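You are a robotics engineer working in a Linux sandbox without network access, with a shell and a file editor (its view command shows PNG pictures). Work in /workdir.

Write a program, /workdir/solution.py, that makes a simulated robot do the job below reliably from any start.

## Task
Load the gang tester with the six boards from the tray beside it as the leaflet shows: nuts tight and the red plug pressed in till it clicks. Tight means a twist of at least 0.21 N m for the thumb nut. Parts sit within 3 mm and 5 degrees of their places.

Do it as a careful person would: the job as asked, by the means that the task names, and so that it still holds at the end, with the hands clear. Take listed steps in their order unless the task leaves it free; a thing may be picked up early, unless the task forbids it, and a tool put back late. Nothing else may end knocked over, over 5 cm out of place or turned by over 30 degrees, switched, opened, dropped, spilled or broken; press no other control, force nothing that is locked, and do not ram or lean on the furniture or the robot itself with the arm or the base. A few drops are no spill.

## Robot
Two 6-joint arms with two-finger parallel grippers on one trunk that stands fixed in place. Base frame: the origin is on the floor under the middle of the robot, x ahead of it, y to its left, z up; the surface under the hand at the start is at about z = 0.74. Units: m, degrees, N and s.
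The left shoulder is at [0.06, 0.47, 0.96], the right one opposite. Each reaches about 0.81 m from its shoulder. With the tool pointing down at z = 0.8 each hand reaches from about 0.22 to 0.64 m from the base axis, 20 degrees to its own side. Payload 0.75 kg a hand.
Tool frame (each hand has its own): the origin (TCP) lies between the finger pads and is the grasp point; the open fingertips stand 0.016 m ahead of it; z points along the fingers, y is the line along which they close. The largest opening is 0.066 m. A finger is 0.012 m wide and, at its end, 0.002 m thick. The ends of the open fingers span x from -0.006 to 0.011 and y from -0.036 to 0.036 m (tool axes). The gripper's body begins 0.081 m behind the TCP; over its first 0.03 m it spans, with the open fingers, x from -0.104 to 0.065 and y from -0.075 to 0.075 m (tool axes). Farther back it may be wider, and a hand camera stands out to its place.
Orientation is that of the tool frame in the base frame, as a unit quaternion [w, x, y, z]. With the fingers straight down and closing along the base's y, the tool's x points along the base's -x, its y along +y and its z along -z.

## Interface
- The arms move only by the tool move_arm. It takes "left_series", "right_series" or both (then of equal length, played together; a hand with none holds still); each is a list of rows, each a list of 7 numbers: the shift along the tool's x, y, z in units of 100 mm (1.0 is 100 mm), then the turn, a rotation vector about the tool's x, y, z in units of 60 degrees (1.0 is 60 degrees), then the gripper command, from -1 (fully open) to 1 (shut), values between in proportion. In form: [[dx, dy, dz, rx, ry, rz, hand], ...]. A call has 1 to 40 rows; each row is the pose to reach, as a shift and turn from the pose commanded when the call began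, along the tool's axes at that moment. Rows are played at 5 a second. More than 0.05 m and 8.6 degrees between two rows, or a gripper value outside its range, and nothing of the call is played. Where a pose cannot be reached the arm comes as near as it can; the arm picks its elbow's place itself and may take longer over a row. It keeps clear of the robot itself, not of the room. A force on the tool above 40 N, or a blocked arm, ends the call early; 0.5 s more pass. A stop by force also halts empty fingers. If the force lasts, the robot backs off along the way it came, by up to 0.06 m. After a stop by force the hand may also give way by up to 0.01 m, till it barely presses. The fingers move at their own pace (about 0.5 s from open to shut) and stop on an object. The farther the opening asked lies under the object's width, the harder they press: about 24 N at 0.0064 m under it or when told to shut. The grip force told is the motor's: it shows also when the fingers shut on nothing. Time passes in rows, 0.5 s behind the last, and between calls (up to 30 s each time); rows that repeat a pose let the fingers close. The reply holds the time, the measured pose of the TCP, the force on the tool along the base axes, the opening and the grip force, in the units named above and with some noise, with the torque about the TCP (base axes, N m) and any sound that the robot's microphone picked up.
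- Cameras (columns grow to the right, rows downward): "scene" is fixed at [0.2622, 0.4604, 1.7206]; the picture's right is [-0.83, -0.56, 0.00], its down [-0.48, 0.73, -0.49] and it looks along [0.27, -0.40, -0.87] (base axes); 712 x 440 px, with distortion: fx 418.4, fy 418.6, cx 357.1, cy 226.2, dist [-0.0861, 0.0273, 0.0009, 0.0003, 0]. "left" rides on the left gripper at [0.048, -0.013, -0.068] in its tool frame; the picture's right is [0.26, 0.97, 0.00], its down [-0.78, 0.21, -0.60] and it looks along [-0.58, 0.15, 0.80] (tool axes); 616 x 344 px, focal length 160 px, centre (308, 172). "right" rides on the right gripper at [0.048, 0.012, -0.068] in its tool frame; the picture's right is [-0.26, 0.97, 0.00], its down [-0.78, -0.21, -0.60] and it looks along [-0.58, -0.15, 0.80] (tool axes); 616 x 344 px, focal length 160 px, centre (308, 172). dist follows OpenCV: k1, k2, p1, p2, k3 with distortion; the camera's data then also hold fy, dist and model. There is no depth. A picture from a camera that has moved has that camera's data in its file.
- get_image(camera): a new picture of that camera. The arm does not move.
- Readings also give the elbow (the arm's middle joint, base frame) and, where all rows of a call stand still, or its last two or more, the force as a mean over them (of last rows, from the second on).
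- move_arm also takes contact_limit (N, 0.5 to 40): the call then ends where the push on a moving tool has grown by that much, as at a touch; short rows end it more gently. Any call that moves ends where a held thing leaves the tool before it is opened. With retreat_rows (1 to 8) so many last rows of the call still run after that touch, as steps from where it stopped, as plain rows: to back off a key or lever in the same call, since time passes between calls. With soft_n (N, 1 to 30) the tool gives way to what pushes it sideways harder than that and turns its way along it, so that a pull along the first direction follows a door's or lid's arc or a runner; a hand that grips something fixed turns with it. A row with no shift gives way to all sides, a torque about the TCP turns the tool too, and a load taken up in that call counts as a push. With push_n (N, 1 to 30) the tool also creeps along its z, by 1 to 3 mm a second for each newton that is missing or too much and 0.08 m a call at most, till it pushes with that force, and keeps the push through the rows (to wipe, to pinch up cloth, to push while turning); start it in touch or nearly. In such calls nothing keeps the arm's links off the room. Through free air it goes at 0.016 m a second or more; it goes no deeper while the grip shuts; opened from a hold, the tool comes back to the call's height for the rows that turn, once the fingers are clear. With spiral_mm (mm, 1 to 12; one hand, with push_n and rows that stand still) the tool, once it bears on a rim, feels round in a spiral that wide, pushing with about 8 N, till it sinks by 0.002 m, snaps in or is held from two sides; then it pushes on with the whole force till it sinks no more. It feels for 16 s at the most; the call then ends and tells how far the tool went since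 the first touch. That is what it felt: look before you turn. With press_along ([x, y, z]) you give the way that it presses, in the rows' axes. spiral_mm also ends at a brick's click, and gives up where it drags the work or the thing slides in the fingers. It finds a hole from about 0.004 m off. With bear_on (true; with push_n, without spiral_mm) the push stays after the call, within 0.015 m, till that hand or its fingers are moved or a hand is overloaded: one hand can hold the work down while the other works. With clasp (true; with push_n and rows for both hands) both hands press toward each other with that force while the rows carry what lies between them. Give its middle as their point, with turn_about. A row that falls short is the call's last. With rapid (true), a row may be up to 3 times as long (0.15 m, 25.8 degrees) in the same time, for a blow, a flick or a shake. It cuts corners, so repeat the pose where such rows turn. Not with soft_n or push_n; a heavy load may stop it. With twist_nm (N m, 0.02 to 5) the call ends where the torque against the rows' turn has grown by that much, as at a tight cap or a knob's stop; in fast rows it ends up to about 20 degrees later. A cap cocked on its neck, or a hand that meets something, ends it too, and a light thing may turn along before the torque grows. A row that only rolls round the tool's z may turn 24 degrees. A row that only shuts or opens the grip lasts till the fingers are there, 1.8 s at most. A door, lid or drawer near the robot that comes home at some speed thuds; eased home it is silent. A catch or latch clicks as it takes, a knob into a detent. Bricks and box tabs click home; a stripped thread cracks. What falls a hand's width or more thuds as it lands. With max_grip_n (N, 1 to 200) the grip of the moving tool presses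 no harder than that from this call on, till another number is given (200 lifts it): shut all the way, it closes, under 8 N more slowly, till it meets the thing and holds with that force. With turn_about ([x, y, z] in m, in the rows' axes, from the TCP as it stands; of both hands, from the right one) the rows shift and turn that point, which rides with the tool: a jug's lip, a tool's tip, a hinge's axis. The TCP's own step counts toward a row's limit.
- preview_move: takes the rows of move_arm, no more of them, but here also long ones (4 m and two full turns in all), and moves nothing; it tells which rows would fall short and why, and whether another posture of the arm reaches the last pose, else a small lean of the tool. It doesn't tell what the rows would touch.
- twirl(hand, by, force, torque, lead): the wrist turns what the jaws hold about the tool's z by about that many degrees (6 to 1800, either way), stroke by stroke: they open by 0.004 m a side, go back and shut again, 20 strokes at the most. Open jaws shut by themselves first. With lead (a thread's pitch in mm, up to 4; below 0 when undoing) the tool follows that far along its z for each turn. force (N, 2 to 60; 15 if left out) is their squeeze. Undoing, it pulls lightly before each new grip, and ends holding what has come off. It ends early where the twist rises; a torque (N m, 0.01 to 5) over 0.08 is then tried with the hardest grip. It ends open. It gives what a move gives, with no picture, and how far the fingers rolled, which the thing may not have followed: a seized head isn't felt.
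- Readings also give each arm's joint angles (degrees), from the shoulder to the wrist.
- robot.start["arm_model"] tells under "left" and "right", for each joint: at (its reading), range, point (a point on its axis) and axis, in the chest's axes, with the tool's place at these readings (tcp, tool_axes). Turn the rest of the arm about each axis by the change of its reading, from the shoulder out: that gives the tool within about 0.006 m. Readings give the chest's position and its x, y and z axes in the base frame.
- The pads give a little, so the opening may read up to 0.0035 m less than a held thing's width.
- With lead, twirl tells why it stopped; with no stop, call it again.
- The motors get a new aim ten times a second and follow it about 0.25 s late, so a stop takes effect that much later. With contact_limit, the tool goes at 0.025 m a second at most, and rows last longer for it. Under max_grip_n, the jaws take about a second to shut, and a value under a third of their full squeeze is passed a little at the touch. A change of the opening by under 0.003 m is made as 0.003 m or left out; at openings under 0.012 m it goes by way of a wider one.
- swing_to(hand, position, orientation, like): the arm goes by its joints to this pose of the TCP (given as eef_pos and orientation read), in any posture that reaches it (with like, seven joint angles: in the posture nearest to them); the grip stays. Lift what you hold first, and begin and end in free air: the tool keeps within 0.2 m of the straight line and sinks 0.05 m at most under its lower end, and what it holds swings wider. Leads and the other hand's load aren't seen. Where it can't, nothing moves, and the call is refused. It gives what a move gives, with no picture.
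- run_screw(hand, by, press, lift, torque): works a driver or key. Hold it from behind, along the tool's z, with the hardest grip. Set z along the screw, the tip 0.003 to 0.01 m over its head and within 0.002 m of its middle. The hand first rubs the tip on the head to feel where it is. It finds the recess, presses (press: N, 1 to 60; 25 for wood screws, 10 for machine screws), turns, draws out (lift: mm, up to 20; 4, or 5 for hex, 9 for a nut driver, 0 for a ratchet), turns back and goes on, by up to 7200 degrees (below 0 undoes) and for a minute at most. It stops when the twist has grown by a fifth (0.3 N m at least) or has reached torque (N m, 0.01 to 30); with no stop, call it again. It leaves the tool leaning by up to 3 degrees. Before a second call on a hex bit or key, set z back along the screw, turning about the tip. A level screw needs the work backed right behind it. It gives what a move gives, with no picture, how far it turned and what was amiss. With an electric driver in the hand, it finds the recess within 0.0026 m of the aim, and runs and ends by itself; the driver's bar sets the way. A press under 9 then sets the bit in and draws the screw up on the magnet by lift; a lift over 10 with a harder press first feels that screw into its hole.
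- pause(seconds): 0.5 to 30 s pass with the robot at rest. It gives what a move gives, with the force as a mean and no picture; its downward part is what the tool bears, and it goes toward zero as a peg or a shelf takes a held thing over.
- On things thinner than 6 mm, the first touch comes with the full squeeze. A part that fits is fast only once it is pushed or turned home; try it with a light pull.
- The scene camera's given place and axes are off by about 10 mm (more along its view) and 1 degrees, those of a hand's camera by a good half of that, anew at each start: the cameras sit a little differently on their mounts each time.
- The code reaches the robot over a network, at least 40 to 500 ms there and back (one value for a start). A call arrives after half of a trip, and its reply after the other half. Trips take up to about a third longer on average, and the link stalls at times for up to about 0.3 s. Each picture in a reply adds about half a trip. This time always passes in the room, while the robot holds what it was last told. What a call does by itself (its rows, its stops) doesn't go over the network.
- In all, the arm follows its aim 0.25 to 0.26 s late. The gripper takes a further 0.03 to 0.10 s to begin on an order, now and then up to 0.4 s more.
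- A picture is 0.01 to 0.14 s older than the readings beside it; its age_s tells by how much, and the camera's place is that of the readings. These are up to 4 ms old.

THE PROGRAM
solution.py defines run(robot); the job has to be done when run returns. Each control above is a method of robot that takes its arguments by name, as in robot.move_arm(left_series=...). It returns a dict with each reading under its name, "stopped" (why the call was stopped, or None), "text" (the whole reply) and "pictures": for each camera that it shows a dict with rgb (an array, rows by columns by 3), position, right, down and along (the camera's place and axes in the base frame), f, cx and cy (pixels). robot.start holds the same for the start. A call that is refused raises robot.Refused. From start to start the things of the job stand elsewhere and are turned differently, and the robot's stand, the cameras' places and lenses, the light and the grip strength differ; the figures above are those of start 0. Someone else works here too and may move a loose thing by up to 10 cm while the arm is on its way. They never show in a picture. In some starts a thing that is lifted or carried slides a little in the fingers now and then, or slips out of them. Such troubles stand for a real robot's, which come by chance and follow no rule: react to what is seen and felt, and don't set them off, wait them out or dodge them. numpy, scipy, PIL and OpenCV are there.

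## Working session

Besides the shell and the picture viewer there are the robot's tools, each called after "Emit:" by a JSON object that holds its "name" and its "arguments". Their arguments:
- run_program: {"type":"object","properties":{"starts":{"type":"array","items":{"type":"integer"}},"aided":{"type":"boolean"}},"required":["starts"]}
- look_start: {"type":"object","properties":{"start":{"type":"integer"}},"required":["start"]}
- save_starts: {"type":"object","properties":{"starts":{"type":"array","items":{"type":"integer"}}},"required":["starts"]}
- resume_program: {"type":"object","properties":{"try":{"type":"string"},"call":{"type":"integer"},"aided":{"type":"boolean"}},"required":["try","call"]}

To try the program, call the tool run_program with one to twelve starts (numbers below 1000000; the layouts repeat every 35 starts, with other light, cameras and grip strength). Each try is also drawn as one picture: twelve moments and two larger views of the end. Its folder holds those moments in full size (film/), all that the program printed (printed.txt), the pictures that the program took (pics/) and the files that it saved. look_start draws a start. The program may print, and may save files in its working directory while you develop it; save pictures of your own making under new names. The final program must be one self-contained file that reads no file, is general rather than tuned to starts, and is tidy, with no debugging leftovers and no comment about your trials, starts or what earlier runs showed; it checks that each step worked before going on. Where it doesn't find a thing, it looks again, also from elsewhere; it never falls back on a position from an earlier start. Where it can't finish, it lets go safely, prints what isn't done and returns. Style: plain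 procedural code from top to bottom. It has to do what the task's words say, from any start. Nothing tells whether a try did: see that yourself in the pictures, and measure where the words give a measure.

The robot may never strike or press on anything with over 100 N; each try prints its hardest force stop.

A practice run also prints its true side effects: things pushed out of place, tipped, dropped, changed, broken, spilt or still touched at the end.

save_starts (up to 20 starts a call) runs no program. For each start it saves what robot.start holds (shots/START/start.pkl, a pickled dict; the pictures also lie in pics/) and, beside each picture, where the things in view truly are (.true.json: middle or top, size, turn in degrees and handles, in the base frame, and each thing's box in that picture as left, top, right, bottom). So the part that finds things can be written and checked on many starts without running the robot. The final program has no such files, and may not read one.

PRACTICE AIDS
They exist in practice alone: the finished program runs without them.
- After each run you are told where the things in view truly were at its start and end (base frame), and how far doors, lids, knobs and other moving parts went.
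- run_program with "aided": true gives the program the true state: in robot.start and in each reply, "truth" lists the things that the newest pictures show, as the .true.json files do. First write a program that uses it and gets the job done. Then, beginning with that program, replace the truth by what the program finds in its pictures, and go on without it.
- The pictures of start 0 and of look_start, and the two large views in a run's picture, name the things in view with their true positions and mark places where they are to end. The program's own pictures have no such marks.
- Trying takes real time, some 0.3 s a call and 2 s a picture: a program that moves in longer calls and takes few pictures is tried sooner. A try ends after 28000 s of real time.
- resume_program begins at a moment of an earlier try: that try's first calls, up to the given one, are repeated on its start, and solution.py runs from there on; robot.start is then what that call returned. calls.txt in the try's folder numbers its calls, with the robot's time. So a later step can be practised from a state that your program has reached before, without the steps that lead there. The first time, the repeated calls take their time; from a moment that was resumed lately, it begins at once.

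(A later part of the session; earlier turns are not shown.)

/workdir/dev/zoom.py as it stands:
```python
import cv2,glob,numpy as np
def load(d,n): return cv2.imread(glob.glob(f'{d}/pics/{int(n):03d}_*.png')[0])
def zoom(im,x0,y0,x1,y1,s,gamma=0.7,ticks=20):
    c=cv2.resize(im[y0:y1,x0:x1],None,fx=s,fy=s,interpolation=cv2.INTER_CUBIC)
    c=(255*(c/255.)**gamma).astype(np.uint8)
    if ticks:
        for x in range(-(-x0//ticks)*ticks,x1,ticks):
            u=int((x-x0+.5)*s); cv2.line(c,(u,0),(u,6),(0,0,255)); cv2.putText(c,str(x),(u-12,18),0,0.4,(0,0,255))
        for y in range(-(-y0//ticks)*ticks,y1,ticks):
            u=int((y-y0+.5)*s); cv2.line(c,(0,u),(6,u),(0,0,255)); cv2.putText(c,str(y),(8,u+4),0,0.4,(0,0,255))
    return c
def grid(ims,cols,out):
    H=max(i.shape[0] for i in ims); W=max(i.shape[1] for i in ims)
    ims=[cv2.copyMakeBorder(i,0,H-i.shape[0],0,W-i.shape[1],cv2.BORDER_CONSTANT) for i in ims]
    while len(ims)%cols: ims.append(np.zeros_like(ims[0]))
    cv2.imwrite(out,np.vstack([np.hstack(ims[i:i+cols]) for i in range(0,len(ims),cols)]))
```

```bash
cd /workdir; cat dev/kin.py dev/ex_base.py dev/vis.py
```

```text
import numpy as np
from scipy.spatial.transform import Rotation as Rot
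def rx(a): c,s=np.cos(np.radians(a)),np.sin(np.radians(a)); return np.array([[1,0,0],[0,c,-s],[0,s,c]])
def ry(a): c,s=np.cos(np.radians(a)),np.sin(np.radians(a)); return np.array([[c,0,s],[0,1,0],[-s,0,c]])
def rz(a): c,s=np.cos(np.radians(a)),np.sin(np.radians(a)); return np.array([[c,-s,0],[s,c,0],[0,0,1]])
def frame(p=(0,0,0),R=None):
    T=np.eye(4); T[:3,3]=p
    if R is not None: T[:3,:3]=R
    return T
def inv(T): return frame(-T[:3,:3].T@T[:3,3],T[:3,:3].T)
def rotvec(R): return Rot.from_matrix(R).as_rotvec(degrees=True)
def rotm(v): return Rot.from_rotvec(v,degrees=True).as_matrix()
SIDE={'left':-1,'right':1}
UP,FORE,HAND,BEND=0.30594,0.3,0.1997,11.31
def shoulder(h): return np.array([0.06,-0.47*SIDE[h],0.96])
def fk(h,q):
    s=SIDE[h]; A=rz(s*q[0]); B=A@ry(q[1]+q[2]); R=B@rz(s*q[3])@ry(q[4])@rz(s*q[5])
    return frame(shoulder(h)+UP*(A@ry(q[1]+BEND))[:,2]+FORE*B[:,2]+HAND*R[:,2],R)
def reach(h,T): return np.linalg.norm(T[:3,3]-HAND*T[:3,2]-shoulder(h))
def ik(h,T):
    s=SIDE[h]; w=T[:3,3]-HAND*T[:3,2]-shoulder(h); d=min(np.linalg.norm(w),UP+FORE-1e-7)
    q1=np.degrees(np.arctan2(w[1],w[0])); e=np.arccos((d*d-UP*UP-FORE*FORE)/(2*UP*FORE))
    q2=np.degrees(np.arctan2(np.hypot(w[0],w[1]),w[2])-np.arctan2(FORE*np.sin(e),UP+FORE*np.cos(e)))-BEND
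    q3=np.degrees(e)+BEND
    M=(rz(q1)@ry(q2+q3)).T@T[:3,:3]
    return np.array([s*q1,q2,q3,s*np.degrees(np.arctan2(M[1,2],M[0,2])),np.degrees(np.arccos(np.clip(M[2,2],-1,1))),s*np.degrees(np.arctan2(M[2,1],-M[2,0]))])
def read_pose(r,h):
    q=r[h+'_orientation']; return frame(r[h+'_eef_pos'],Rot.from_quat([q[1],q[2],q[3],q[0]]).as_matrix())
def read_q(r,h): return np.array(r[h+'_joint angles'])[[0,1,3,4,5,6]]
def tool(p,yaw=0,tilt=0,roll=0): return frame(p,rz(yaw)@ry(180-tilt)@rz(roll))
import pickle,time
LOG=[]; CMD={}; G={'left':-1,'right':-1}
def swing(robot,h,T):
    q=Rot.from_matrix(T[:3,:3]).as_quat(); j=ik(h,T)
    r=robot.swing_to(hand=h,position=[float(x) for x in T[:3,3]],orientation=[float(x) for x in q[[3,0,1,2]]],like=[float(x) for x in np.insert(j,2,0)])
    CMD[h]=T; LOG.append(dict(kind='move',h=h,cmd=T,r=r)); rep(h,r); return r
def rep(h,r):
    print(h,np.round(CMD[h][:3,3],3),'dq',np.round(read_q(r,h)-ik(h,CMD[h]),2),'dp',np.round((read_pose(r,h)-CMD[h])[:3,3]*1e3,1),r[h+'_ft_force'],r[h+'_finger_gap'],r['stopped'],r['t'])
def goq(robot,h,T,grip=None,hold=2,**kw):
    if grip is not None: G[h]=grip
    q0,q1=ik(h,CMD[h]),ik(h,T); n=int(max(np.abs(q1-q0).max()/4,1))+1
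    Ts=[fk(h,q0+(q1-q0)*k/n) for k in list(range(1,n+1))+[n]*hold]
    while Ts:
        rows=[]
        for X in Ts[:40]:
            D=inv(CMD[h])@X; rows.append([float(x) for x in (*D[:3,3]/0.1,*rotvec(D[:3,:3])/60,G[h])])
        r=robot.move_arm(**{h+'_series':rows},**kw); CMD[h]=Ts[:40][-1]; Ts=Ts[40:]
    LOG.append(dict(kind='move',h=h,cmd=T,r=r)); rep(h,r); return r
def snap(robot,c):
    r=robot.get_image(camera=c); LOG.append(dict(kind='pic',h=c,r=r,last=[l for l in LOG if l['kind']=='move'][-1]['r'])); return r
import cv2
from scipy.spatial import ConvexHull

def hull(points, colour, show=True):
    return np.array(points, float) / 1000, np.array(colour, float), show

def box(x0, x1, y0, y1, z0, z1, colour, show=True):
    return hull([(x, y, z) for x in (x0, x1) for y in (y0, y1) for z in (z0, z1)], colour, show)

def ring(x, y, z, r, n=16):
    a = np.arange(n) * 2 * np.pi / n
    return [(x + r * c, y + r * s, z) for c, s in zip(np.cos(a), np.sin(a))]

def moved(solids, T):
    return [(p @ T[:3, :3].T + T[:3, 3], colour, show) for p, colour, show in solids]

def build(solids, step=0.002):
    planes, samples, first = [], [], 0
    for s, (p, _, show) in enumerate(solids):
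        h = ConvexHull(p)
        n = h.equations[:, :3]
        face = (n @ n.T > 0.9995).argmax(1)
        planes.append(h.equations[np.unique(face)])
        for i, neighbours in enumerate(h.neighbors if show else []):
            for k, j in enumerate(neighbours):
                if i < j and face[i] != face[j]:
                    a, b = np.delete(h.simplices[i], k)
                    count = max(1, round(np.linalg.norm(p[a] - p[b]) / step))
                    samples += [(s, first + a, first + b, (m + 0.5) / count, *n[i], *n[j]) for m in range(count)]
        first += len(p)
    most = max(map(len, planes))
    samples = np.array(samples).reshape(-1, 10)
    corners = np.vstack([p for p, _, _ in solids])
    a, b = corners[samples[:, 1].astype(int)], corners[samples[:, 2].astype(int)]
    centre = np.array([(p.min(0) + p.max(0)) / 2 for p, _, _ in solids])
    return dict(planes=np.array([np.pad(q, ((0, most - len(q)), (0, 0)), 'edge') for q in planes]),
                centre=centre, radius=np.array([np.linalg.norm(s[0] - c, axis=1).max() for s, c in zip(solids, centre)]),
                colour=np.array([s[1] for s in solids]), solid=samples[:, 0].astype(int), abt=samples[:, 1:4],
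                point=a + (b - a) * samples[:, 3:4], tangent=unit(b - a), n1=samples[:, 4:7], n2=samples[:, 7:10])

def unit(v):
    return v / (np.linalg.norm(v, axis=-1, keepdims=True) + 1e-12)

def apply(T, p):
    return np.asarray(p) @ T[..., :3, :3].swapaxes(-1, -2) + (T[..., None, :3, 3] if T.ndim > 2 else T[:3, 3])

def pixel(view, p):
    return view['f'] * p[..., :2] / np.maximum(p[..., 2:], 1e-3) + view['centre']

def rays(view, uv):
    return unit(np.c_[(np.asarray(uv, float) - view['centre']) / view['f'], np.ones(len(uv))])

def sample(image, uv):
    flat = uv.reshape(-1, 2).astype(np.float32)
    grid = np.pad(flat, ((0, -len(flat) % 256 + 256), (0, 0))).reshape(-1, 256, 2)
    out = cv2.remap(image, grid, None, cv2.INTER_LINEAR, borderMode=cv2.BORDER_REPLICATE)
    return out.reshape(grid.shape[0] * 256, -1)[:len(flat)].reshape(*uv.shape[:-1], *image.shape[2:])

def cast(view, scene, uv):
    """What each pixel's ray meets first: distance, body, solid and shaded colour."""
    d0 = rays(view, uv)
    depth, owner, solid = np.full(len(uv), 9.0), np.full(len(uv), -1), np.full(len(uv), -1)
    colour = np.zeros((len(uv), 3))
    for k, (body, T) in enumerate(scene):
        local = inv(T) @ view['pose']
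        o, d = local[:3, 3], d0 @ local[:3, :3].T
        c = body['centre'] - o
        r, s = np.nonzero((c * c).sum(1) - np.maximum(d @ c.T, 0) ** 2 < body['radius'] ** 2)
        if not len(r):
            continue
        planes = body['planes']
        rate = np.einsum('nfk,nk->nf', planes[s, :, :3], d[r]) + 1e-12
        t = -(planes[..., :3] @ o + planes[..., 3])[s] / rate
        entering = np.where(rate < 0, t, -9)
        face, near = entering.argmax(1), entering.max(1)
        hit = np.flatnonzero((near > 0) & (near < np.where(rate > 0, t, 9).min(1)) & (near < depth[r]))
        hit = hit[np.argsort(-near[hit])]
        r, s = r[hit], s[hit]
        depth[r], owner[r], solid[r] = near[hit], k, s
        colour[r] = body['colour'][s] * (0.72 + 0.28 * planes[s, face[hit], :3] @ T[2, :3])[:, None]
    return depth, owner, solid, colour

def inside(view, uv, margin=2):
    h, w = view['rgb'].shape[:2]
    return (uv[..., 0] > margin) & (uv[..., 0] < w - 1 - margin) & (uv[..., 1] > margin) & (uv[..., 1] < h - 1 - margin)

def outline(view, body, T, others, backdrop=None, most=1500):
    """The visible edge samples of a body, each with the colour step that is expected across it."""
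    to_camera = inv(view['pose']) @ T
    sight = inv(to_camera)[:3, 3] - body['point']
    front1, front2 = (body['n1'] * sight).sum(1) > 0, (body['n2'] * sight).sum(1) > 0
    sharp = (body['n1'] * body['n2']).sum(1) < 0.8
    p = apply(to_camera, body['point'])
    uv = pixel(view, p)
    keep = np.flatnonzero(((front1 != front2) | (front1 & sharp)) & (p[:, 2] > 0.015) & inside(view, uv))
    keep = keep[::len(keep) // (2 * most) + 1]
    p, uv = p[keep], uv[keep]
    normal = unit(pixel(view, p + 1e-4 * body['tangent'][keep] @ to_camera[:3, :3].T) - uv) @ [[0, 1], [-1, 0]]
    found = cast(view, [(body, T)] + others, np.vstack([uv - 0.6 * normal, uv + 0.6 * normal, uv - 1.6 * normal, uv + 1.6 * normal]))
    depth, owner, solid, colour = (np.stack(np.split(a, 4)) for a in found)
    distance = np.linalg.norm(p, axis=1)
    own = (owner[:2] == 0) & (solid[:2] == body['solid'][keep]) & (depth[:2] > distance - 0.006)
    hidden = (depth < distance - 0.008) & ((owner != 0) | (solid != body['solid'][keep]))
    if backdrop is not None:
        colour[owner < 0] = backdrop
        known = True
    else:
        known = (owner >= 0).all(0)
    step = colour[3] - colour[2]
    good = own.any(0) & ~hidden.any(0) & known & (np.linalg.norm(step, axis=1) > 30) & ((step * (colour[1] - colour[0])).sum(1) > 0.3 * (step * step).sum(1))
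    return dict(index=keep[good], point=body['point'][keep[good]], uv=uv[good], normal=normal[good], step=step[good])

def measure(view, edges, span):
    """Where each edge sample truly lies along its normal, and how clearly it shows."""
    k = np.arange(-span - 2, span + 3)
    line = edges['uv'][:, None] + k[:, None] * edges['normal'][:, None]
    side = (edges['normal'] @ [[0, 1], [-1, 0]])[:, None]
    profile = np.einsum('nkc,nc->nk', sum(sample(view['rgb'], line + a * side) for a in (-1, 0, 1)) / 3, unit(edges['step']))
    g = (profile[:, 2:] - profile[:, :-2]) / np.linalg.norm(edges['step'], axis=1)[:, None]
    peak = (g[:, 1:-1] >= g[:, 2:]) & (g[:, 1:-1] > g[:, :-2])
    merit = np.clip(g[:, 1:-1], 0, 0.7) * peak * np.exp(-0.5 * (k[2:-2] / (span + 0.5)) ** 2)
    i, n = merit.argmax(1) + 1, np.arange(len(g))
    a, b, c = g[n, i - 1], g[n, i], g[n, i + 1]
    shift = k[i + 1] + np.clip((c - a) / np.maximum(4 * b - 2 * a - 2 * c, 1e-6), -0.5, 0.5)
    return edges['uv'] + shift[:, None] * edges['normal'], np.clip((merit.max(1) - 0.1) / 0.3, 0, 1)

def nudge(x):
    return frame(x[:3], rotm(x[3:]))

def gap_between(A, B):
    D = inv(A) @ B
    return np.r_[D[:3, 3], rotvec(D[:3, :3])]

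def fit(view, body, T, others, sigma, spans=(5, 3, 2, 2), prior=None, backdrop=None):
    """Slide a body's pose till its edges lie on those of the picture. Gives the pose and the share of edges found."""
    prior, share, count = T if prior is None else prior, 0.0, 0
    for span in spans:
        edges = outline(view, body, T, others, backdrop)
        count = len(edges['uv'])
        if count < 12:
            return T, 0.0, count
        target, clear = measure(view, edges, span)
        for scale in (span, 0.6 * span, 0.4 * span, 0.3 * span):
            to_camera = inv(view['pose']) @ T
            p = apply(to_camera, edges['point'])
            r = ((pixel(view, p) - target) * edges['normal']).sum(1)
            pull = np.c_[edges['normal'], -(edges['normal'] * p[:, :2]).sum(1) / p[:, 2]] * view['f'] / p[:, 2:] @ to_camera[:3, :3]
            J = np.c_[pull, np.radians(np.cross(edges['point'], pull))]
            w = clear / (1 + (r / scale) ** 2) ** 2
            stiff = 1 / np.square(sigma)
            T = T @ nudge(-np.linalg.solve(J.T @ (J * w[:, None]) + np.diag(stiff), J.T @ (w * r) + stiff * gap_between(prior, T)))
        share = np.mean((clear > 0.2) & (np.abs(r) < 1))
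    return T, share, count

def search(view, body, T, others, poses, blur=1.5, backdrop=None):
    """How well the body's edges, as seen at T, agree with the picture at each of many poses."""
    edges = outline(view, body, T, others, backdrop, most=400)
    if len(edges['uv']) < 12:
        return np.zeros(len(poses))
    soft = cv2.GaussianBlur(view['rgb'], (0, 0), blur)
    gx, gy = (cv2.Sobel(soft, -1, dx, 1 - dx, scale=blur * 0.3) for dx in (1, 0))
    want = edges['step'] / (edges['step'] ** 2).sum(1)[:, None]
    merits = []
    for some in np.array_split(np.asarray(poses), len(poses) // 300 + 1):
        uv = pixel(view, apply(inv(view['pose']) @ some, edges['point']))
        g = (sample(gx, uv) * want).sum(2) * edges['normal'][:, 0] + (sample(gy, uv) * want).sum(2) * edges['normal'][:, 1]
        merits.append((np.clip(g, -0.2, 0.6) * inside(view, uv)).mean(1))
    return np.concatenate(merits)
```

```bash
cd /workdir; cat dev/lib.py dev/par.py dev/par2.py dev/t5.py
```

```text
import sys,pickle,json,glob,os
sys.path.insert(0,'/workdir/dev')
from zoom import *
exec(open('/workdir/dev/kin.py').read()); exec(open('/workdir/dev/vis.py').read())
def mkview(rgb,pose,f=159.5): return dict(rgb=rgb.astype(np.float32),pose=pose,f=f,centre=np.array([307.5,171.5]))
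def draw(view,items,s=3,crop=None,gamma=.6):
    im=cv2.resize(np.clip(view['rgb'],0,255).astype(np.uint8)[...,::-1],None,fx=s,fy=s,interpolation=cv2.INTER_CUBIC); im=(255*(im/255.)**gamma).astype(np.uint8)
    for uv,c in items:
        for u in uv: cv2.circle(im,tuple(np.round((u+.5)*s*8-4).astype(int).tolist()),8,c,-1,cv2.LINE_AA,3)
    if crop: im=im[int(crop[1]*s):int(crop[3]*s),int(crop[0]*s):int(crop[2]*s)]
    return im
def render(view,scene):
    h,w=view['rgb'].shape[:2]; uv=np.stack(np.meshgrid(np.arange(w),np.arange(h)),-1).reshape(-1,2)
    return np.concatenate([cast(view,scene,u)[3] for u in np.array_split(uv,20)]).reshape(h,w,3)
import scipy.sparse as sp, scipy.sparse.linalg as spl
def corners(solids): return np.vstack([s[0] for s in solids])
def param_fit(make,P,free,obs,poses,priors,span,step=.002,psig=3.,backdrop=None,iters=4,verbose=True):
    """obs: list of dict(view, key(model variant), pose(index), post(4x4 fixed), others(fn T->list)); body pose = poses[i]@post"""
    keys={o['key'] for o in obs}
    B={k:build(make(P,k),step) for k in keys}
    D={k:np.array([(corners(make({**P,n:P[n]+1e-3},k))-corners(make(P,k)))/1e-3 for n in free]).reshape(len(free),-1,3) if free else None for k in keys}
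    M=[]
    for o in obs:
        b=B[o['key']]; T=poses[o['pose']]@o['post']
        e=outline(o['view'],b,T,o['others'](poses[o['pose']]),backdrop,most=1500)
        if len(e['uv'])<5: M.append(None); continue
        tg,cl=measure(o['view'],e,span); abt=b['abt'][e['index']]; a,bb,t=abt[:,0].astype(int),abt[:,1].astype(int),abt[:,2:]
        M.append((e,tg,cl,D[o['key']][:,a]*(1-t)+D[o['key']][:,bb]*t if free else np.zeros((0,len(a),3))))
    x=np.zeros(len(free)); n=len(free); N=n+6*len(poses)
    for scale in np.linspace(span,max(.5,.3*span),iters):
        H=np.zeros((N,N)); g=np.zeros(N); shares=[]
        for o,m in zip(obs,M):
            if m is None: shares.append(0); continue
            e,tg,cl,d=m; i=o['pose']; view=o['view']
            pt=apply(o['post'],e['point']+np.einsum('p,pnk->nk',x,d)); tc=inv(view['pose'])@poses[i]; p=apply(tc,pt)
            r=((pixel(view,p)-tg)*e['normal']).sum(1)
            pull=np.c_[e['normal'],-(e['normal']*p[:,:2]).sum(1)/p[:,2]]*view['f']/p[:,2:]@tc[:3,:3]
            J=np.c_[np.einsum('nk,pnk->np',pull@o['post'][:3,:3],d),pull,np.radians(np.cross(pt,pull))]
            w=cl/(1+(r/scale)**2)**2; ix=np.r_[:n,n+6*i:n+6*i+6]
            H[np.ix_(ix,ix)]+=J.T@(J*w[:,None]); g[ix]+=J.T@(w*r); shares.append(np.mean((cl>.2)&(abs(r)<1)))
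        H[:n,:n]+=np.eye(n)/psig**2; g[:n]+=x/psig**2
        for i,(T0,s) in enumerate(priors):
            ix=np.r_[n+6*i:n+6*i+6]; H[ix,ix]+=1/np.square(s); g[ix]+=gap_between(T0,poses[i])/np.square(s)
        dx=-np.linalg.solve(H,g); x+=dx[:n]
        for i in range(len(poses)): poses[i]=poses[i]@nudge(dx[n+6*i:n+6*i+6])
    for k,v in zip(free,x): P[k]=P[k]+v
    if verbose: print('span',span,'share %.3f'%np.mean(shares))
    return np.array(shares)
def picpose(p): return frame(p['position'],Rot.from_matrix(np.array([p['right'],p['down'],p['along']]).T).as_matrix())
def joint_fit(make,P,free,views,objs,span,others,psig=1.,iters=4,steps={},backdrop=None):
    """views: dict(view,prior,sig); objs: dict(key,T,prior,sig)"""
    keys={o['key'] for o in objs}
    B={k:build(make(P,k),steps.get(k,.0012)) for k in keys}; D={}
    for k in keys:
        c0=corners(make(P,k)); D[k]={}
        for i,n in enumerate(free):
            d=(corners(make({**P,n:P[n]+1e-3},k))-c0)/1e-3
            if abs(d).max()>0: D[k][i]=d
    M=[]
    for vi,v in enumerate(views):
        for oi,o in enumerate(objs):
            b=B[o['key']]; view=v['view']
            if o['key']!='tester':
                p=apply(inv(view['pose']),o['T'][:3,3])
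                if p[2]<.02 or not inside(view,pixel(view,p),-40) or np.linalg.norm(p)>.3: continue
            e=outline(view,b,o['T'],others(v)+[(B[q['key']],q['T']) for q in objs if q is not o and(q['key']=='tester' or np.linalg.norm(q['T'][:3,3]-o['T'][:3,3])<.13)],backdrop,most=1000 if o['key']=='tester' else 300)
            if len(e['uv'])<10: continue
            tg,cl=measure(view,e,span); abt=b['abt'][e['index']]; a,bb,t=abt[:,0].astype(int),abt[:,1].astype(int),abt[:,2:]
            ks=list(D[o['key']]); d=np.array([D[o['key']][i][a]*(1-t)+D[o['key']][i][bb]*t for i in ks]).reshape(len(ks),len(a),3)
            M.append((vi,oi,e,tg,cl,np.array(ks,int),d))
    n=len(free); x=np.zeros(n); nv=len(views); N=n+6*nv+6*len(objs)
    for scale in np.linspace(span,max(.5,.3*span),iters):
        H=np.zeros((N,N)); g=np.zeros(N); sh={}
        for vi,oi,e,tg,cl,ks,d in M:
            view=views[vi]['view']; pt=e['point']+np.einsum('p,pnk->nk',x[ks],d); tc=inv(view['pose'])@objs[oi]['T']; p=apply(tc,pt)
            r=((pixel(view,p)-tg)*e['normal']).sum(1)
            pc=np.c_[e['normal'],-(e['normal']*p[:,:2]).sum(1)/p[:,2]]*view['f']/p[:,2:]; pull=pc@tc[:3,:3]
            J=np.c_[np.einsum('nk,pnk->np',pull,d),-pc,-np.radians(np.cross(p,pc)),pull,np.radians(np.cross(pt,pull))]
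            w=cl/(1+(r/scale)**2)**2; ix=np.r_[ks,n+6*vi:n+6*vi+6,n+6*(nv+oi):n+6*(nv+oi)+6]
            H[np.ix_(ix,ix)]+=J.T@(J*w[:,None]); g[ix]+=J.T@(w*r); ok=(cl>.2)&(abs(r)<1)
            sh.setdefault(objs[oi]['key'],[]).extend(ok); sh.setdefault(vi,[]).extend(ok)
        H[:n,:n]+=np.eye(n)/psig**2; g[:n]+=x/psig**2
        cur=[v['view']['pose'] for v in views]+[o['T'] for o in objs]
        for i,(q,T) in enumerate(zip(views+objs,cur)):
            ix=np.r_[n+6*i:n+6*i+6]; H[ix,ix]+=1/np.square(q['sig']); g[ix]+=gap_between(q['prior'],T)/np.square(q['sig'])
        dx=-np.linalg.solve(H,g); x+=dx[:n]
        for i,v in enumerate(views): v['view']['pose']=v['view']['pose']@nudge(dx[n+6*i:n+6*i+6])
        for i,o in enumerate(objs): o['T']=o['T']@nudge(dx[n+6*(nv+i):n+6*(nv+i)+6])
    for k,v in zip(free,x): P[k]=P[k]+v
    print('span',span,{k:round(float(np.mean(v)),2) for k,v in sh.items() if isinstance(k,str)})
    return B,sh
def orthoview(view,T,z,x0,x1,y0,y1,r=.0002,gs=10,gamma=.6):
    X,Y=np.meshgrid(np.arange(x1,x0,-r*1e3),np.arange(y1,y0,-r*1e3),indexing='ij')
    uv=pixel(view,apply(inv(view['pose'])@T,np.dstack([X,Y,X*0+z])/1e3)).astype(np.float32)
    o=np.clip(cv2.remap(view['rgb'],uv[...,0],uv[...,1],cv2.INTER_CUBIC),0,255)[...,::-1]; o=(255*(o/255.)**gamma).astype(np.uint8).copy()
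    if gs:
        for x in range(int(np.ceil(x0/gs))*gs,int(x1),gs):
            u=int((x1-x)/r/1e3); cv2.line(o,(0,u),(4000,u),(0,120,255),1); cv2.putText(o,'%d'%x,(0,u),0,.4,(255,0,0))
        for y in range(int(np.ceil(y0/gs))*gs,int(y1),gs):
            u=int((y1-y)/r/1e3); cv2.line(o,(u,0),(u,4000),(0,120,255),1); cv2.putText(o,'%d'%y,(u,12),0,.4,(255,0,0))
    return o
WHITE,GREY,PLATE,PAD,STEEL,TEAL,PANEL,CASE,BLACK=(230,228,222),(180,178,172),(42,40,50),(66,65,82),(170,170,170),(110,165,170),(105,105,108),(185,180,170),(30,30,32)
TP=dict(zp=30,zs=26,zpad=36,zr=45,zg=44,zc=40,a0=6.5,a1=24.5,ry=25,px0=27,px1=110,py=22.5,g0=24,g1=42,gi=29,go=35,ch=3,e0=111,e1=117,s0=90,k0=80,ky=-11,
  dx=15.5,dy=14.5,dz=54,dr=2,sr=4,sz=90,X=121,Y0=125,Y1=-125,Y2=-127,Y3=-168,zpan=29,sx=-61,sy=-148,sa=18,sb=13,sh=40,sw=3,rc=1)
def tester(p):
    g=type('P',(),p)
    def wall(x0,x1,y0,y1,c=(0,0,0,0)):
        return hull([(x,y,z) for x in(x0,x1) for y in(y0,y1) for z in(g.zp,g.zc)]+[(x,y,g.zg) for x in(x0+c[0],x1-c[1]) for y in(y0+c[2],y1-c[3])],WHITE)
    nest=[box(g.a0,g.a1,-g.ry,g.ry,g.zp,g.zr,GREY),box(g.px0,g.px1,-g.py,g.py,g.zp,g.zpad,PAD),
      wall(g.g0,g.g1,g.gi,g.go,(0,0,g.ch,0)),wall(g.g0,g.g1,-g.go,-g.gi,(0,0,0,g.ch)),wall(g.e0,g.e1,-g.go,g.go,(g.ch,0,0,0)),
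      wall(g.s0,g.e1,g.gi,g.go,(0,0,g.ch,0)),wall(g.k0,g.e1,-g.go,g.ky,(g.ch,0,0,g.ch))]
    nest+=[hull(ring(g.dx,y,g.zr,g.dr,8)+ring(g.dx,y,g.dz,g.dr,8),(120,120,120),False) for y in(-g.dy,g.dy)]
    S=[]
    for y in(86,0,-86):
        for a in(0,180): S+=moved(nest,frame([0,y/1e3,0],rz(a)))
        S.append(hull(ring(0,y,g.zp,g.sr)+ring(0,y,g.sz,g.sr),STEEL))
    S+=[box(-g.X,g.X,g.Y1,g.Y0,g.zs,g.zp,PLATE),box(-g.X,g.X,g.Y3,g.Y2,g.zs,g.zpan,PANEL),box(-g.X,g.X,g.Y3,g.Y0,0,g.zs,CASE)]
    S+=[box(g.sx-g.sa,g.sx+g.sa,g.sy+a,g.sy+a+g.sw,g.zpan,g.sh,BLACK) for a in(-g.sb,g.sb-g.sw)]
    S+=[box(g.sx+a,g.sx+a+g.sw,g.sy-g.sb,g.sy+g.sb,g.zpan,g.sh,BLACK) for a in(-g.sa,g.sa-g.sw)]
    return S

DARK=(50,50,50)
def finger(s):
    def cut(x,z,thick): return [(x+4.5,s*0.1*(16-z),z),(x+4.5,s*(0.1*(16-z)+thick),z)]
    return [hull(cut(-4.94,16,1.9)+cut(4.94,16,1.9)+cut(15.7,-38,20.4)+cut(-24.2,-38,20.4),DARK),
            hull(cut(16.5,-37,21)+cut(-24.5,-37,21)+cut(-31,-57,24)+cut(26,-48,24)+cut(27,-60,24)+cut(-25,-85,24)+cut(15,-85,24),DARK,False)]
FB={s:build(finger(s),.001) for s in(-1,1)}
def fingers(T,gap): return [(FB[s],T@frame([0,s*gap/2,0])) for s in(-1,1)]
TAB=build([box(-340,330,-600,600,-20,0,TEAL,False)])
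exec(open('/workdir/dev/par.py').read())
BROWN,GOLD,BLUE,RED,PCB,FOAM,HOLE=(128,72,45),(205,165,70),(45,100,185),(205,55,50),(165,180,120),(45,44,56),(25,15,10)
P=dict(P=86,zp=48,zs=42,zpad=54,zr=58,zg=59,zc=56.5,a0=6.2,a1=24.2,ry=25,px0=28,px1=110,py=22.9,g0=24.3,g1=42.1,gi=29.5,go=35.5,ch=2,co=.5,e0=113.5,e1=119.4,s0=94.4,k0=80.6,ky=-12,
  dx=15.5,dy=14.5,dz=67,dr=2,sr=4.2,sr0=3.4,sm=85,sz=106,X=129.6,Y0=131.7,Y1=-133,Y2=-134.6,Y3=-177.7,zpan=47.6,sx=-62.8,sy=-156.2,sa=17.9,sb=12.6,sh=58.2,sw=2.5,
  h0=-25,h1=-11,h2=25,hw=22,hv=21,hb=4,htb=3,ht=20,hr=23,r0=-8,r1=24,ri=13,ro=16,hx=-18,hy=14.5,hh=2.5,bl=50,bw=12,bh=12,br=4.7,nr=14.6,nh=15,ni=4,no=6.5,
  pa=17,pb=12,pz=35,pm=13,pc=15,pd=10,pe=1.5,L=42,W=28,nx=12,ny=-9,bt=1.6,cc=3,ox=28,oy=9.5,oa=11.5,ob=16,oz=6,ow=3.5,cx0=2,cx1=12,cy0=-27,cy1=-13,cz=10)
def stadium(x,y,z,a,b,n=7):
    t=np.linspace(0,np.pi,n); return [(x+a*np.cos(u),y+s*(b-a+a*np.sin(u)),z) for u in t for s in(-1,1)]
def make(p,key):
    g=type('P',(),p)
    if key=='tester':
        def wall(x0,x1,y0,y1,c):
            c=[g.ch if k else g.co for k in c]
            return hull([(x,y,z) for x in(x0,x1) for y in(y0,y1) for z in(g.zp,g.zc)]+[(x,y,g.zg) for x in(x0+c[0],x1-c[1]) for y in(y0+c[2],y1-c[3])],WHITE)
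        nest=[box(g.a0,g.a1,-g.ry,g.ry,g.zp,g.zr,GREY),box(g.px0,g.px1,-g.py,g.py,g.zp,g.zpad,PAD),
          wall(g.g0,g.g1,g.gi,g.go,(0,0,1,0)),wall(g.g0,g.g1,-g.go,-g.gi,(0,0,0,1)),wall(g.e0,g.e1,-g.go,g.go,(1,0,0,0)),
          wall(g.s0,g.e1,g.gi,g.go,(0,0,1,0)),wall(g.k0,g.e1,-g.go,g.ky,(1,0,0,1))]
        nest+=[hull(ring(g.dx,y,g.zr,g.dr,8)+ring(g.dx,y,g.dz,g.dr,8),(150,150,150),False) for y in(-g.dy,g.dy)]
        S=[]
        for y in(g.P,0,-g.P):
            for a in(0,180): S+=moved(nest,frame([0,y/1e3,0],rz(a)))
            S+=[hull(ring(0,y,g.zp,g.sr0,12)+ring(0,y,g.sm,g.sr0,12),(120,120,120),False),hull(ring(0,y,g.sm,g.sr)+ring(0,y,g.sz,g.sr),STEEL)]
        S+=[box(-g.X,g.X,g.Y1,g.Y0,g.zs,g.zp,PLATE),box(-g.X,g.X,g.Y3,g.Y2,g.zs,g.zpan,PANEL),box(-g.X,g.X,g.Y3,g.Y0,0,g.zs,CASE)]
        S+=[box(g.sx-g.sa,g.sx+g.sa,g.sy+a,g.sy+a+g.sw,g.zpan,g.sh,BLACK) for a in(-g.sb,g.sb-g.sw)]
        S+=[box(g.sx+a,g.sx+a+g.sw,g.sy-g.sb,g.sy+g.sb,g.zpan,g.sh,BLACK) for a in(-g.sa,g.sa-g.sw)]
        return S
    def disc(x,y,z,r,c,n=12): return hull(ring(x,y,z-.3,r,n)+ring(x,y,z+.05,r,n),c)
    if key=='head':
        S=[box(g.h0,g.h1,-g.hw,g.hw,g.htb,g.ht,BROWN),box(g.h1,g.h2,-g.hv,g.hv,g.hb,g.ht,BROWN),box(g.r0,g.r1,g.ri,g.ro,g.ht,g.hr,BROWN),box(g.r0,g.r1,-g.ro,-g.ri,g.ht,g.hr,BROWN)]+[disc(g.hx,s*g.hy,g.ht,g.hh,HOLE) for s in(-1,1)]
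        if 'd0' in p: S+=[disc(g.d0+g.d1*i,g.d2*j,g.ht,g.d3,GOLD,8) for i in range(4) for j in(-2.5,-.5,.5,2.5)]
        return S
    if key=='bar': return [box(-g.bl,g.bl,-g.bw,g.bw,0,g.bh,BLUE),disc(0,0,g.bh,g.br,(12,25,60),16)]
    if key=='nut': return [hull(ring(0,0,0,g.nr,20)+ring(0,0,g.nh,g.nr,20),(42,42,42)),disc(0,0,g.nh,g.no,GOLD,16),disc(0,0,g.nh+.05,g.ni,HOLE,16)]
    if key=='plug': return [hull([(x*(g.pa-e),y*(g.pb-e),z) for x in(-1,1) for y in(-1,1) for z,e in((g.pm,0),(g.pz-g.pe,0),(g.pz,g.pe))],RED),box(-g.pc,g.pc,-g.pd,g.pd,0,g.pm,RED)]
    if key=='board':
        def slab(pts): return hull([(x,y,z) for x,y in pts for z in(0,g.bt)],PCB)
        c=g.cc
        return [slab([(-g.L,-g.W+c),(-g.L+c,-g.W),(g.nx,-g.W),(g.nx,g.W),(-g.L+c,g.W),(-g.L,g.W-c)]),slab([(g.nx,g.ny),(g.L-c,g.ny),(g.L,g.ny+c),(g.L,g.W-c),(g.L-c,g.W),(g.nx,g.W)]),
           hull(stadium(g.ox,g.oy,g.bt,g.oa,g.ob)+stadium(g.ox,g.oy,g.oz,g.oa,g.ob),(45,45,45)),hull(stadium(g.ox,g.oy,g.oz-.3,g.oa-g.ow,g.ob-g.ow)+stadium(g.ox,g.oy,g.oz+.05,g.oa-g.ow,g.ob-g.ow),(170,180,150)),
           box(g.cx0,g.cx1,g.cy0,g.cy1,g.bt,g.cz,(45,45,45))]
exec(open('/workdir/dev/lib.py').read()); exec(open('dev/par2.py').read())
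V=pickle.load(open('dev/V1.pkl','rb')); HE={h:frame([.0045,0,0])@T for h,T in pickle.load(open('dev/fing.pkl','rb'))[1].items()}
obs,poses,_,_=pickle.load(open('dev/t4.pkl','rb')); known={o['name']:T for o,T in zip(obs,poses)}
T0=frame([.56,-.023,.74]); objs=[dict(key='tester',T=T0,prior=T0,sig=[.02,.02,1e-5,1e-3,1e-3,3])]
tight=[3e-5,3e-5,1e-5,1e-3,1e-3,.03]
for t in json.load(open('shots/1/pics/000_scene.true.json'))['things']:
    T=frame([*t['centre'][:2],t['foot_top_z'][0]],rz(t['yaw']+90)); objs.append(dict(key=t['name'].split()[1],T=T,prior=T,sig=tight if 'board' not in t['name'] else [3e-5,3e-5,3e-5,1e-3,1e-3,.03]))
for k,x,y,a in[('nut',.657,-.49,0),('nut',.574,-.492,0),('plug',.472,-.53,10)]:
    T=frame([x,y,.74],rz(a)); objs.append(dict(key=k,T=T,prior=T,sig=[.01,.01,1e-5,1e-3,1e-3,10]))
def FOAMB():
    bs=[o['T'] for o in objs if o['key']=='board']; T=bs[0].copy(); T[:3,3]=np.mean([b[:3,3] for b in bs],0); return (build([box(-125,125,-135,135,-30,-.5,FOAM,False)]),T)
FO=FOAMB(); others=lambda v:v['F']+[(TAB,T0),FO]
parts=build(sum([moved(make(P,o['key']),o['T']) for o in objs[1:14+2]],[])+moved(make(P,'tester'),T0),.003)
views=[]
for v in V:
    if v['name'][:7] in('004/017','004/019','004/021','004/024','004/040','004/054','004/057','004/059','004/061','004/064','005/005','005/062','005/059','005/096'): continue
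    h=v['h']; Tt=read_pose(v['r'],h); view=mkview(v['p']['rgb'],Tt@HE[h]); q=dict(view=view,F=fingers(Tt,.0659),name=v['name'],h=h,r=v['r'],Tt=Tt); C=view['pose']
    if v['name'] in known: T=known[v['name']]@frame([0,0,-.013])@inv(T0)
    else:
        T=np.eye(4)
        for k in range(2):
            G=np.array([C@nudge([0,0,z,a,b,c])@inv(C)@T for a in np.arange(-7,7.1,1)/(1+k) for b in np.arange(-7,7.1,1)/(1+k) for c in np.arange(-4,4.1,2)/(1+k) for z in(-.01,0,.01)])
            m=search(view,parts,T,q['F']+[(TAB,T@T0),(FO[0],T@FO[1])],G,2); T=G[m.argmax()]
    T,s,n=fit(view,parts,T,q['F']+[(TAB,T@T0),(FO[0],T@FO[1])],[.05]*3+[8]*3,(6,5,4,3))
    view['pose']=inv(T)@C; q['F']=fingers(inv(T)@Tt,.0659); q.update(prior=view['pose'],sig=[.02]*3+[5]*3); views.append(q)
free=[k for k in P if k not in('dx','dy','dz','dr','sr0','sm','bt')]
for span in(5,4,3,3,2,2): B,sh=joint_fit(make,P,free,views,objs,span,others,psig=.5,steps={'tester':.0025})
print({k:round(float(v),1) for k,v in P.items()}); print([(v['name'],round(float(np.mean(sh.get(i,[0]))),2)) for i,v in enumerate(views)])
for o in objs[:1]+objs[-3:]: print(o['key'],gap_between(np.eye(4),o['T']).round(4))
pickle.dump((P,views,objs,FO),open('dev/t5.pkl','wb'))
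```

View /workdir/start0/pics/000_scene.png

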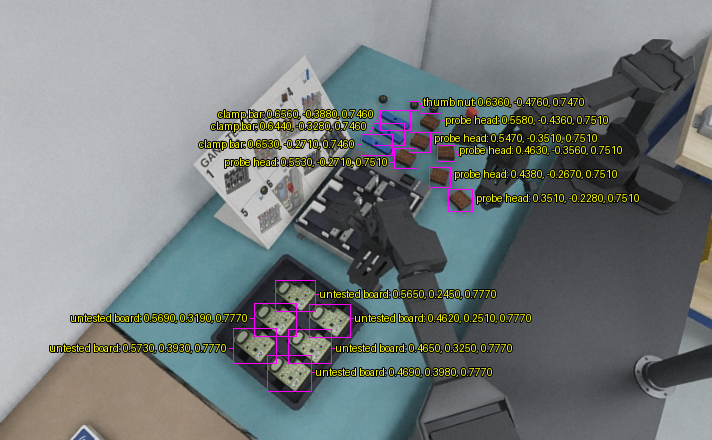

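```bash
cd /workdir; cat dev/zoom.py dev/geo.py dev/fing.py dev/ex2.py; ls v | head -80; ls runs/004_start1/pics | tr '\n' ' '; cat shots/1/pics/000_scene.json; python -c "
import json
d=json.load(open('shots/1/pics/000_scene.true.json'))
print(d.keys()); print(d['things'][0]); print(d['things'][7])"
```

```text
import cv2,glob,numpy as np
def load(d,n): return cv2.imread(glob.glob(f'{d}/pics/{int(n):03d}_*.png')[0])
def zoom(im,x0,y0,x1,y1,s,gamma=0.7,ticks=20):
    c=cv2.resize(im[y0:y1,x0:x1],None,fx=s,fy=s,interpolation=cv2.INTER_CUBIC)
    c=(255*(c/255.)**gamma).astype(np.uint8)
    if ticks:
        for x in range(-(-x0//ticks)*ticks,x1,ticks):
            u=int((x-x0+.5)*s); cv2.line(c,(u,0),(u,6),(0,0,255)); cv2.putText(c,str(x),(u-12,18),0,0.4,(0,0,255))
        for y in range(-(-y0//ticks)*ticks,y1,ticks):
            u=int((y-y0+.5)*s); cv2.line(c,(0,u),(6,u),(0,0,255)); cv2.putText(c,str(y),(8,u+4),0,0.4,(0,0,255))
    return c
def grid(ims,cols,out):
    H=max(i.shape[0] for i in ims); W=max(i.shape[1] for i in ims)
    ims=[cv2.copyMakeBorder(i,0,H-i.shape[0],0,W-i.shape[1],cv2.BORDER_CONSTANT) for i in ims]
    while len(ims)%cols: ims.append(np.zeros_like(ims[0]))
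    cv2.imwrite(out,np.vstack([np.hstack(ims[i:i+cols]) for i in range(0,len(ims),cols)]))
import numpy as np, cv2, pickle, json
from scipy.spatial.transform import Rotation as Rot
def cam_R(p): return np.array([p['right'],p['down'],p['along']],float).T
def Kd(p):
    K=np.array([[p['f'],0,p['cx']],[0,p.get('fy',p['f']),p['cy']],[0,0,1.]])
    return K,np.array(p.get('dist',np.zeros(5)),float)
def project(p,X):
    X=np.atleast_2d(X).astype(float); K,d=Kd(p)
    Y=(X-np.array(p['position']))@cam_R(p)
    return cv2.projectPoints(Y,np.zeros(3),np.zeros(3),K,d)[0][:,0]
def back(p,uv,z):
    K,d=Kd(p); uv=np.atleast_2d(uv).astype(float)
    n=cv2.undistortPoints(uv[:,None],K,d)[:,0]
    r=np.c_[n,np.ones(len(n))]@cam_R(p).T
    o=np.array(p['position'])
    return o+r*((z-o[2])/r[:,2])[:,None]
def ortho(p,rgb,z,x0,x1,y0,y1,res):
    xs=np.arange(x1,x0,-res); ys=np.arange(y1,y0,-res)
    X,Y=np.meshgrid(xs,ys,indexing='ij')
    uv=project(p,np.c_[X.ravel(),Y.ravel(),np.full(X.size,z)]).reshape(*X.shape,2).astype(np.float32)
    return cv2.remap(rgb,uv[...,0],uv[...,1],cv2.INTER_CUBIC)
import sys,pickle,cv2; sys.path.insert(0,'dev')
from kin import *
from zoom import *
from scipy.optimize import least_squares
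V=pickle.load(open('dev/V1.pkl','rb'))
obs={'right':[(237.3,157.3),(246.3,171.6),(364.0,124.5),(364.8,143.5)],'left':[(251,124),(251.3,141.3),(369,152.6),(360.7,166.3)]}
out=[]
def proj(C,X):
    Y=(X-C[:3,3])@C[:3,:3]; return 159.5*Y[...,:2]/Y[...,2:]+[307.5,171.5]
for h in SIDE:
    C=np.mean([inv(read_pose(v['r'],h))@v['C'] for v in V if v['h']==h],0)
    def f(x):
        P=np.array([[x[3],-.033,.016],[-x[3],-.033,.016],[x[3],.033,.016],[-x[3],.033,.016]])
        return (proj(frame(C[:3,3]+x[:3],C[:3,:3]),P)-obs[h]).ravel()
    s=least_squares(f,[0,0,0,.006]); print(h,s.x.round(4),s.fun.round(1))
    C=frame(C[:3,3]+s.x[:3],C[:3,:3])
    im=load('runs/005_start1',5 if h=='right' else 62)
    zs=np.arange(-.09,.025,.00025); xs=np.arange(-.03,.06,.00025)
    Z,X=np.meshgrid(zs,xs,indexing='ij')
    for y in(-.033,.033):
        uv=proj(C,np.dstack([X,X*0+y,Z])).astype(np.float32)
        o=cv2.remap(im,uv[...,0],uv[...,1],cv2.INTER_LINEAR); o=(255*(o/255.)**.5).astype(np.uint8)
        for x in np.arange(-.02,.06,.01):
            u=int((x+.03)/.00025); cv2.line(o,(u,0),(u,500),(0,0,255) if abs(x)<1e-6 else (0,200,255),1); cv2.putText(o,'%d'%round(x*1e3),(u,12),0,.4,(255,0,0))
        for z in np.arange(-.08,.025,.01):
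            u=int((z+.09)/.00025); cv2.line(o,(0,u),(500,u),(0,0,255) if abs(z)<1e-6 else (0,200,255),1); cv2.putText(o,'%d'%round(z*1e3),(0,u),0,.4,(255,0,0))
        out.append(o)
grid(out,4,'v/a.png')
def run(robot):
    swing(robot,'left',tool([0.35,0.4,1.0])); swing(robot,'right',tool([0.33,-0.4,1.0])); snap(robot,'scene')
    h='right'
    for g in (-1,-0.5,0,0.5,1):
        goq(robot,h,tool([0.40,-0.45,0.95]),g,hold=4); snap(robot,h)
    for p,yaw,tilt,roll in [([0.50,-0.40,0.90],10,25,170),([0.49,-0.53,0.83],-8,28,165),([0.45,-0.37,0.84],15,22,160),([0.63,-0.37,0.83],10,30,170),([0.52,-0.2,0.93],30,30,120),([0.50,-0.17,0.85],30,30,120),([0.50,-0.11,0.87],30,30,130),([0.56,-0.11,0.89],30,30,130),([0.62,-0.11,0.88],35,35,130),([0.56,-0.03,0.92],40,35,130),([0.5,-0.1,0.96],30,20,90),([0.48,-0.14,0.86],30,10,-40),([0.53,-0.20,0.84],30,15,-50),([0.40,-0.10,0.84],0,10,0),([0.43,-0.17,0.83],0,0,0),([0.4,-0.4,0.95],0,0,0),([0.42,-0.53,0.80],0,20,0),([0.33,-0.4,1.0],0,0,0)]:
        goq(robot,h,tool(p,yaw,tilt,roll),-1); snap(robot,h)
    h='left'
    for g in (-1,-0.5,0,0.5,1):
        goq(robot,h,tool([0.40,0.55,0.95]),g,hold=4); snap(robot,h)
    for p,yaw,tilt,roll in [([0.50,0.33,0.95],-20,30,-150),([0.48,0.27,0.87],-25,28,-150),([0.57,0.29,0.87],-20,30,-150),([0.52,0.12,0.95],-40,30,-130),([0.50,0.06,0.88],-40,30,-130),([0.58,0.06,0.89],-40,35,-130),([0.48,0.12,0.95],-40,10,0),([0.50,0.11,0.86],-40,15,40),([0.38,0.03,0.84],0,10,0),([0.35,0.4,1.0],0,0,0)]:
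        goq(robot,h,tool(p,yaw,tilt,roll),-1); snap(robot,h)
    pickle.dump(LOG,open('log.pkl','wb'))
a.png
b.png
c.png
mask_left.png
mask_right.png
000_left.json 000_left.png 000_right.json 000_right.png 000_scene.json 000_scene.png 003_scene.json 003_scene.png 005_right.json 005_right.png 008_right.json 008_right.png 010_right.json 010_right.png 012_right.json 012_right.png 015_right.json 015_right.png 017_right.json 017_right.png 019_right.json 019_right.png 021_right.json 021_right.png 024_right.json 024_right.png 026_right.json 026_right.png 028_right.json 028_right.png 031_right.json 031_right.png 033_right.json 033_right.png 035_right.json 035_right.png 038_right.json 038_right.png 040_right.json 040_right.png 043_left.json 043_left.png 045_left.json 045_left.png 047_left.json 047_left.png 050_left.json 050_left.png 052_left.json 052_left.png 054_left.json 054_left.png 057_left.json 057_left.png 059_left.json 059_left.png 061_left.json 061_left.png 064_left.json 064_left.png {"position": [0.2354, -0.1488, 1.846], "right": [0.4518, -0.8921, 0.0], "down": [-0.8563, -0.4337, -0.2804], "along": [0.2501, 0.1267, -0.9599], "f": 531.5, "cx": 357.1, "cy": 226.2, "fy": 531.7, "dist": [-0.0861, 0.0273, 0.0009, 0.0003, 0], "model": "radial", "age_s": 0.079}dict_keys(['time_s', 'things'])
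{'name': 'untested board', 'centre': [0.559, 0.357, 0.777], 'size': [0.056, 0.084, 0.01], 'yaw': -77.0, 'tilt': 0, 'foot_top_z': [0.772, 0.782], 'box': [198, 116, 229, 155]}
{'name': 'probe head', 'centre': [0.569, -0.276, 0.751], 'size': [0.044, 0.05, 0.023], 'yaw': -82.0, 'tilt': 0, 'foot_top_z': [0.74, 0.763], 'box': [469, 246, 497, 277]}
```

```bash
cd /workdir; ls runs/005_start1/pics | grep png | tr '\n' ' '; python -c "
import sys; sys.path.insert(0,'dev')
from zoom import *
ims=[zoom(load('runs/005_start1',n),58,0,558,344,2,0.7,0) for n in (18,32,41,77)] if 0 else None
import glob
fs=sorted(glob.glob('runs/005_start1/pics/*.png'))
ims=[]
for f in fs:
    im=cv2.imread(f); im=cv2.resize(im,(308,172),interpolation=cv2.INTER_AREA); cv2.putText(im,f[-14:],(2,12),0,.45,(0,0,255)); ims.append(im)
grid(ims,6,'v/a.png')
"
```

```text
000_left.png 000_right.png 000_scene.png 003_scene.png 005_right.png 007_right.png 010_right.png 012_right.png 014_right.png 018_right.png 020_right.png 023_right.png 025_right.png 028_right.png 030_right.png 032_right.png 035_right.png 037_right.png 039_right.png 042_right.png 045_right.png 047_right.png 050_right.png 052_right.png 054_right.png 057_right.png 059_right.png 062_left.png 064_left.png 066_left.png 069_left.png 071_left.png 075_left.png 077_left.png 079_left.png 082_left.png 084_left.png 086_left.png 089_left.png 091_left.png 094_left.png 096_left.png 
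```

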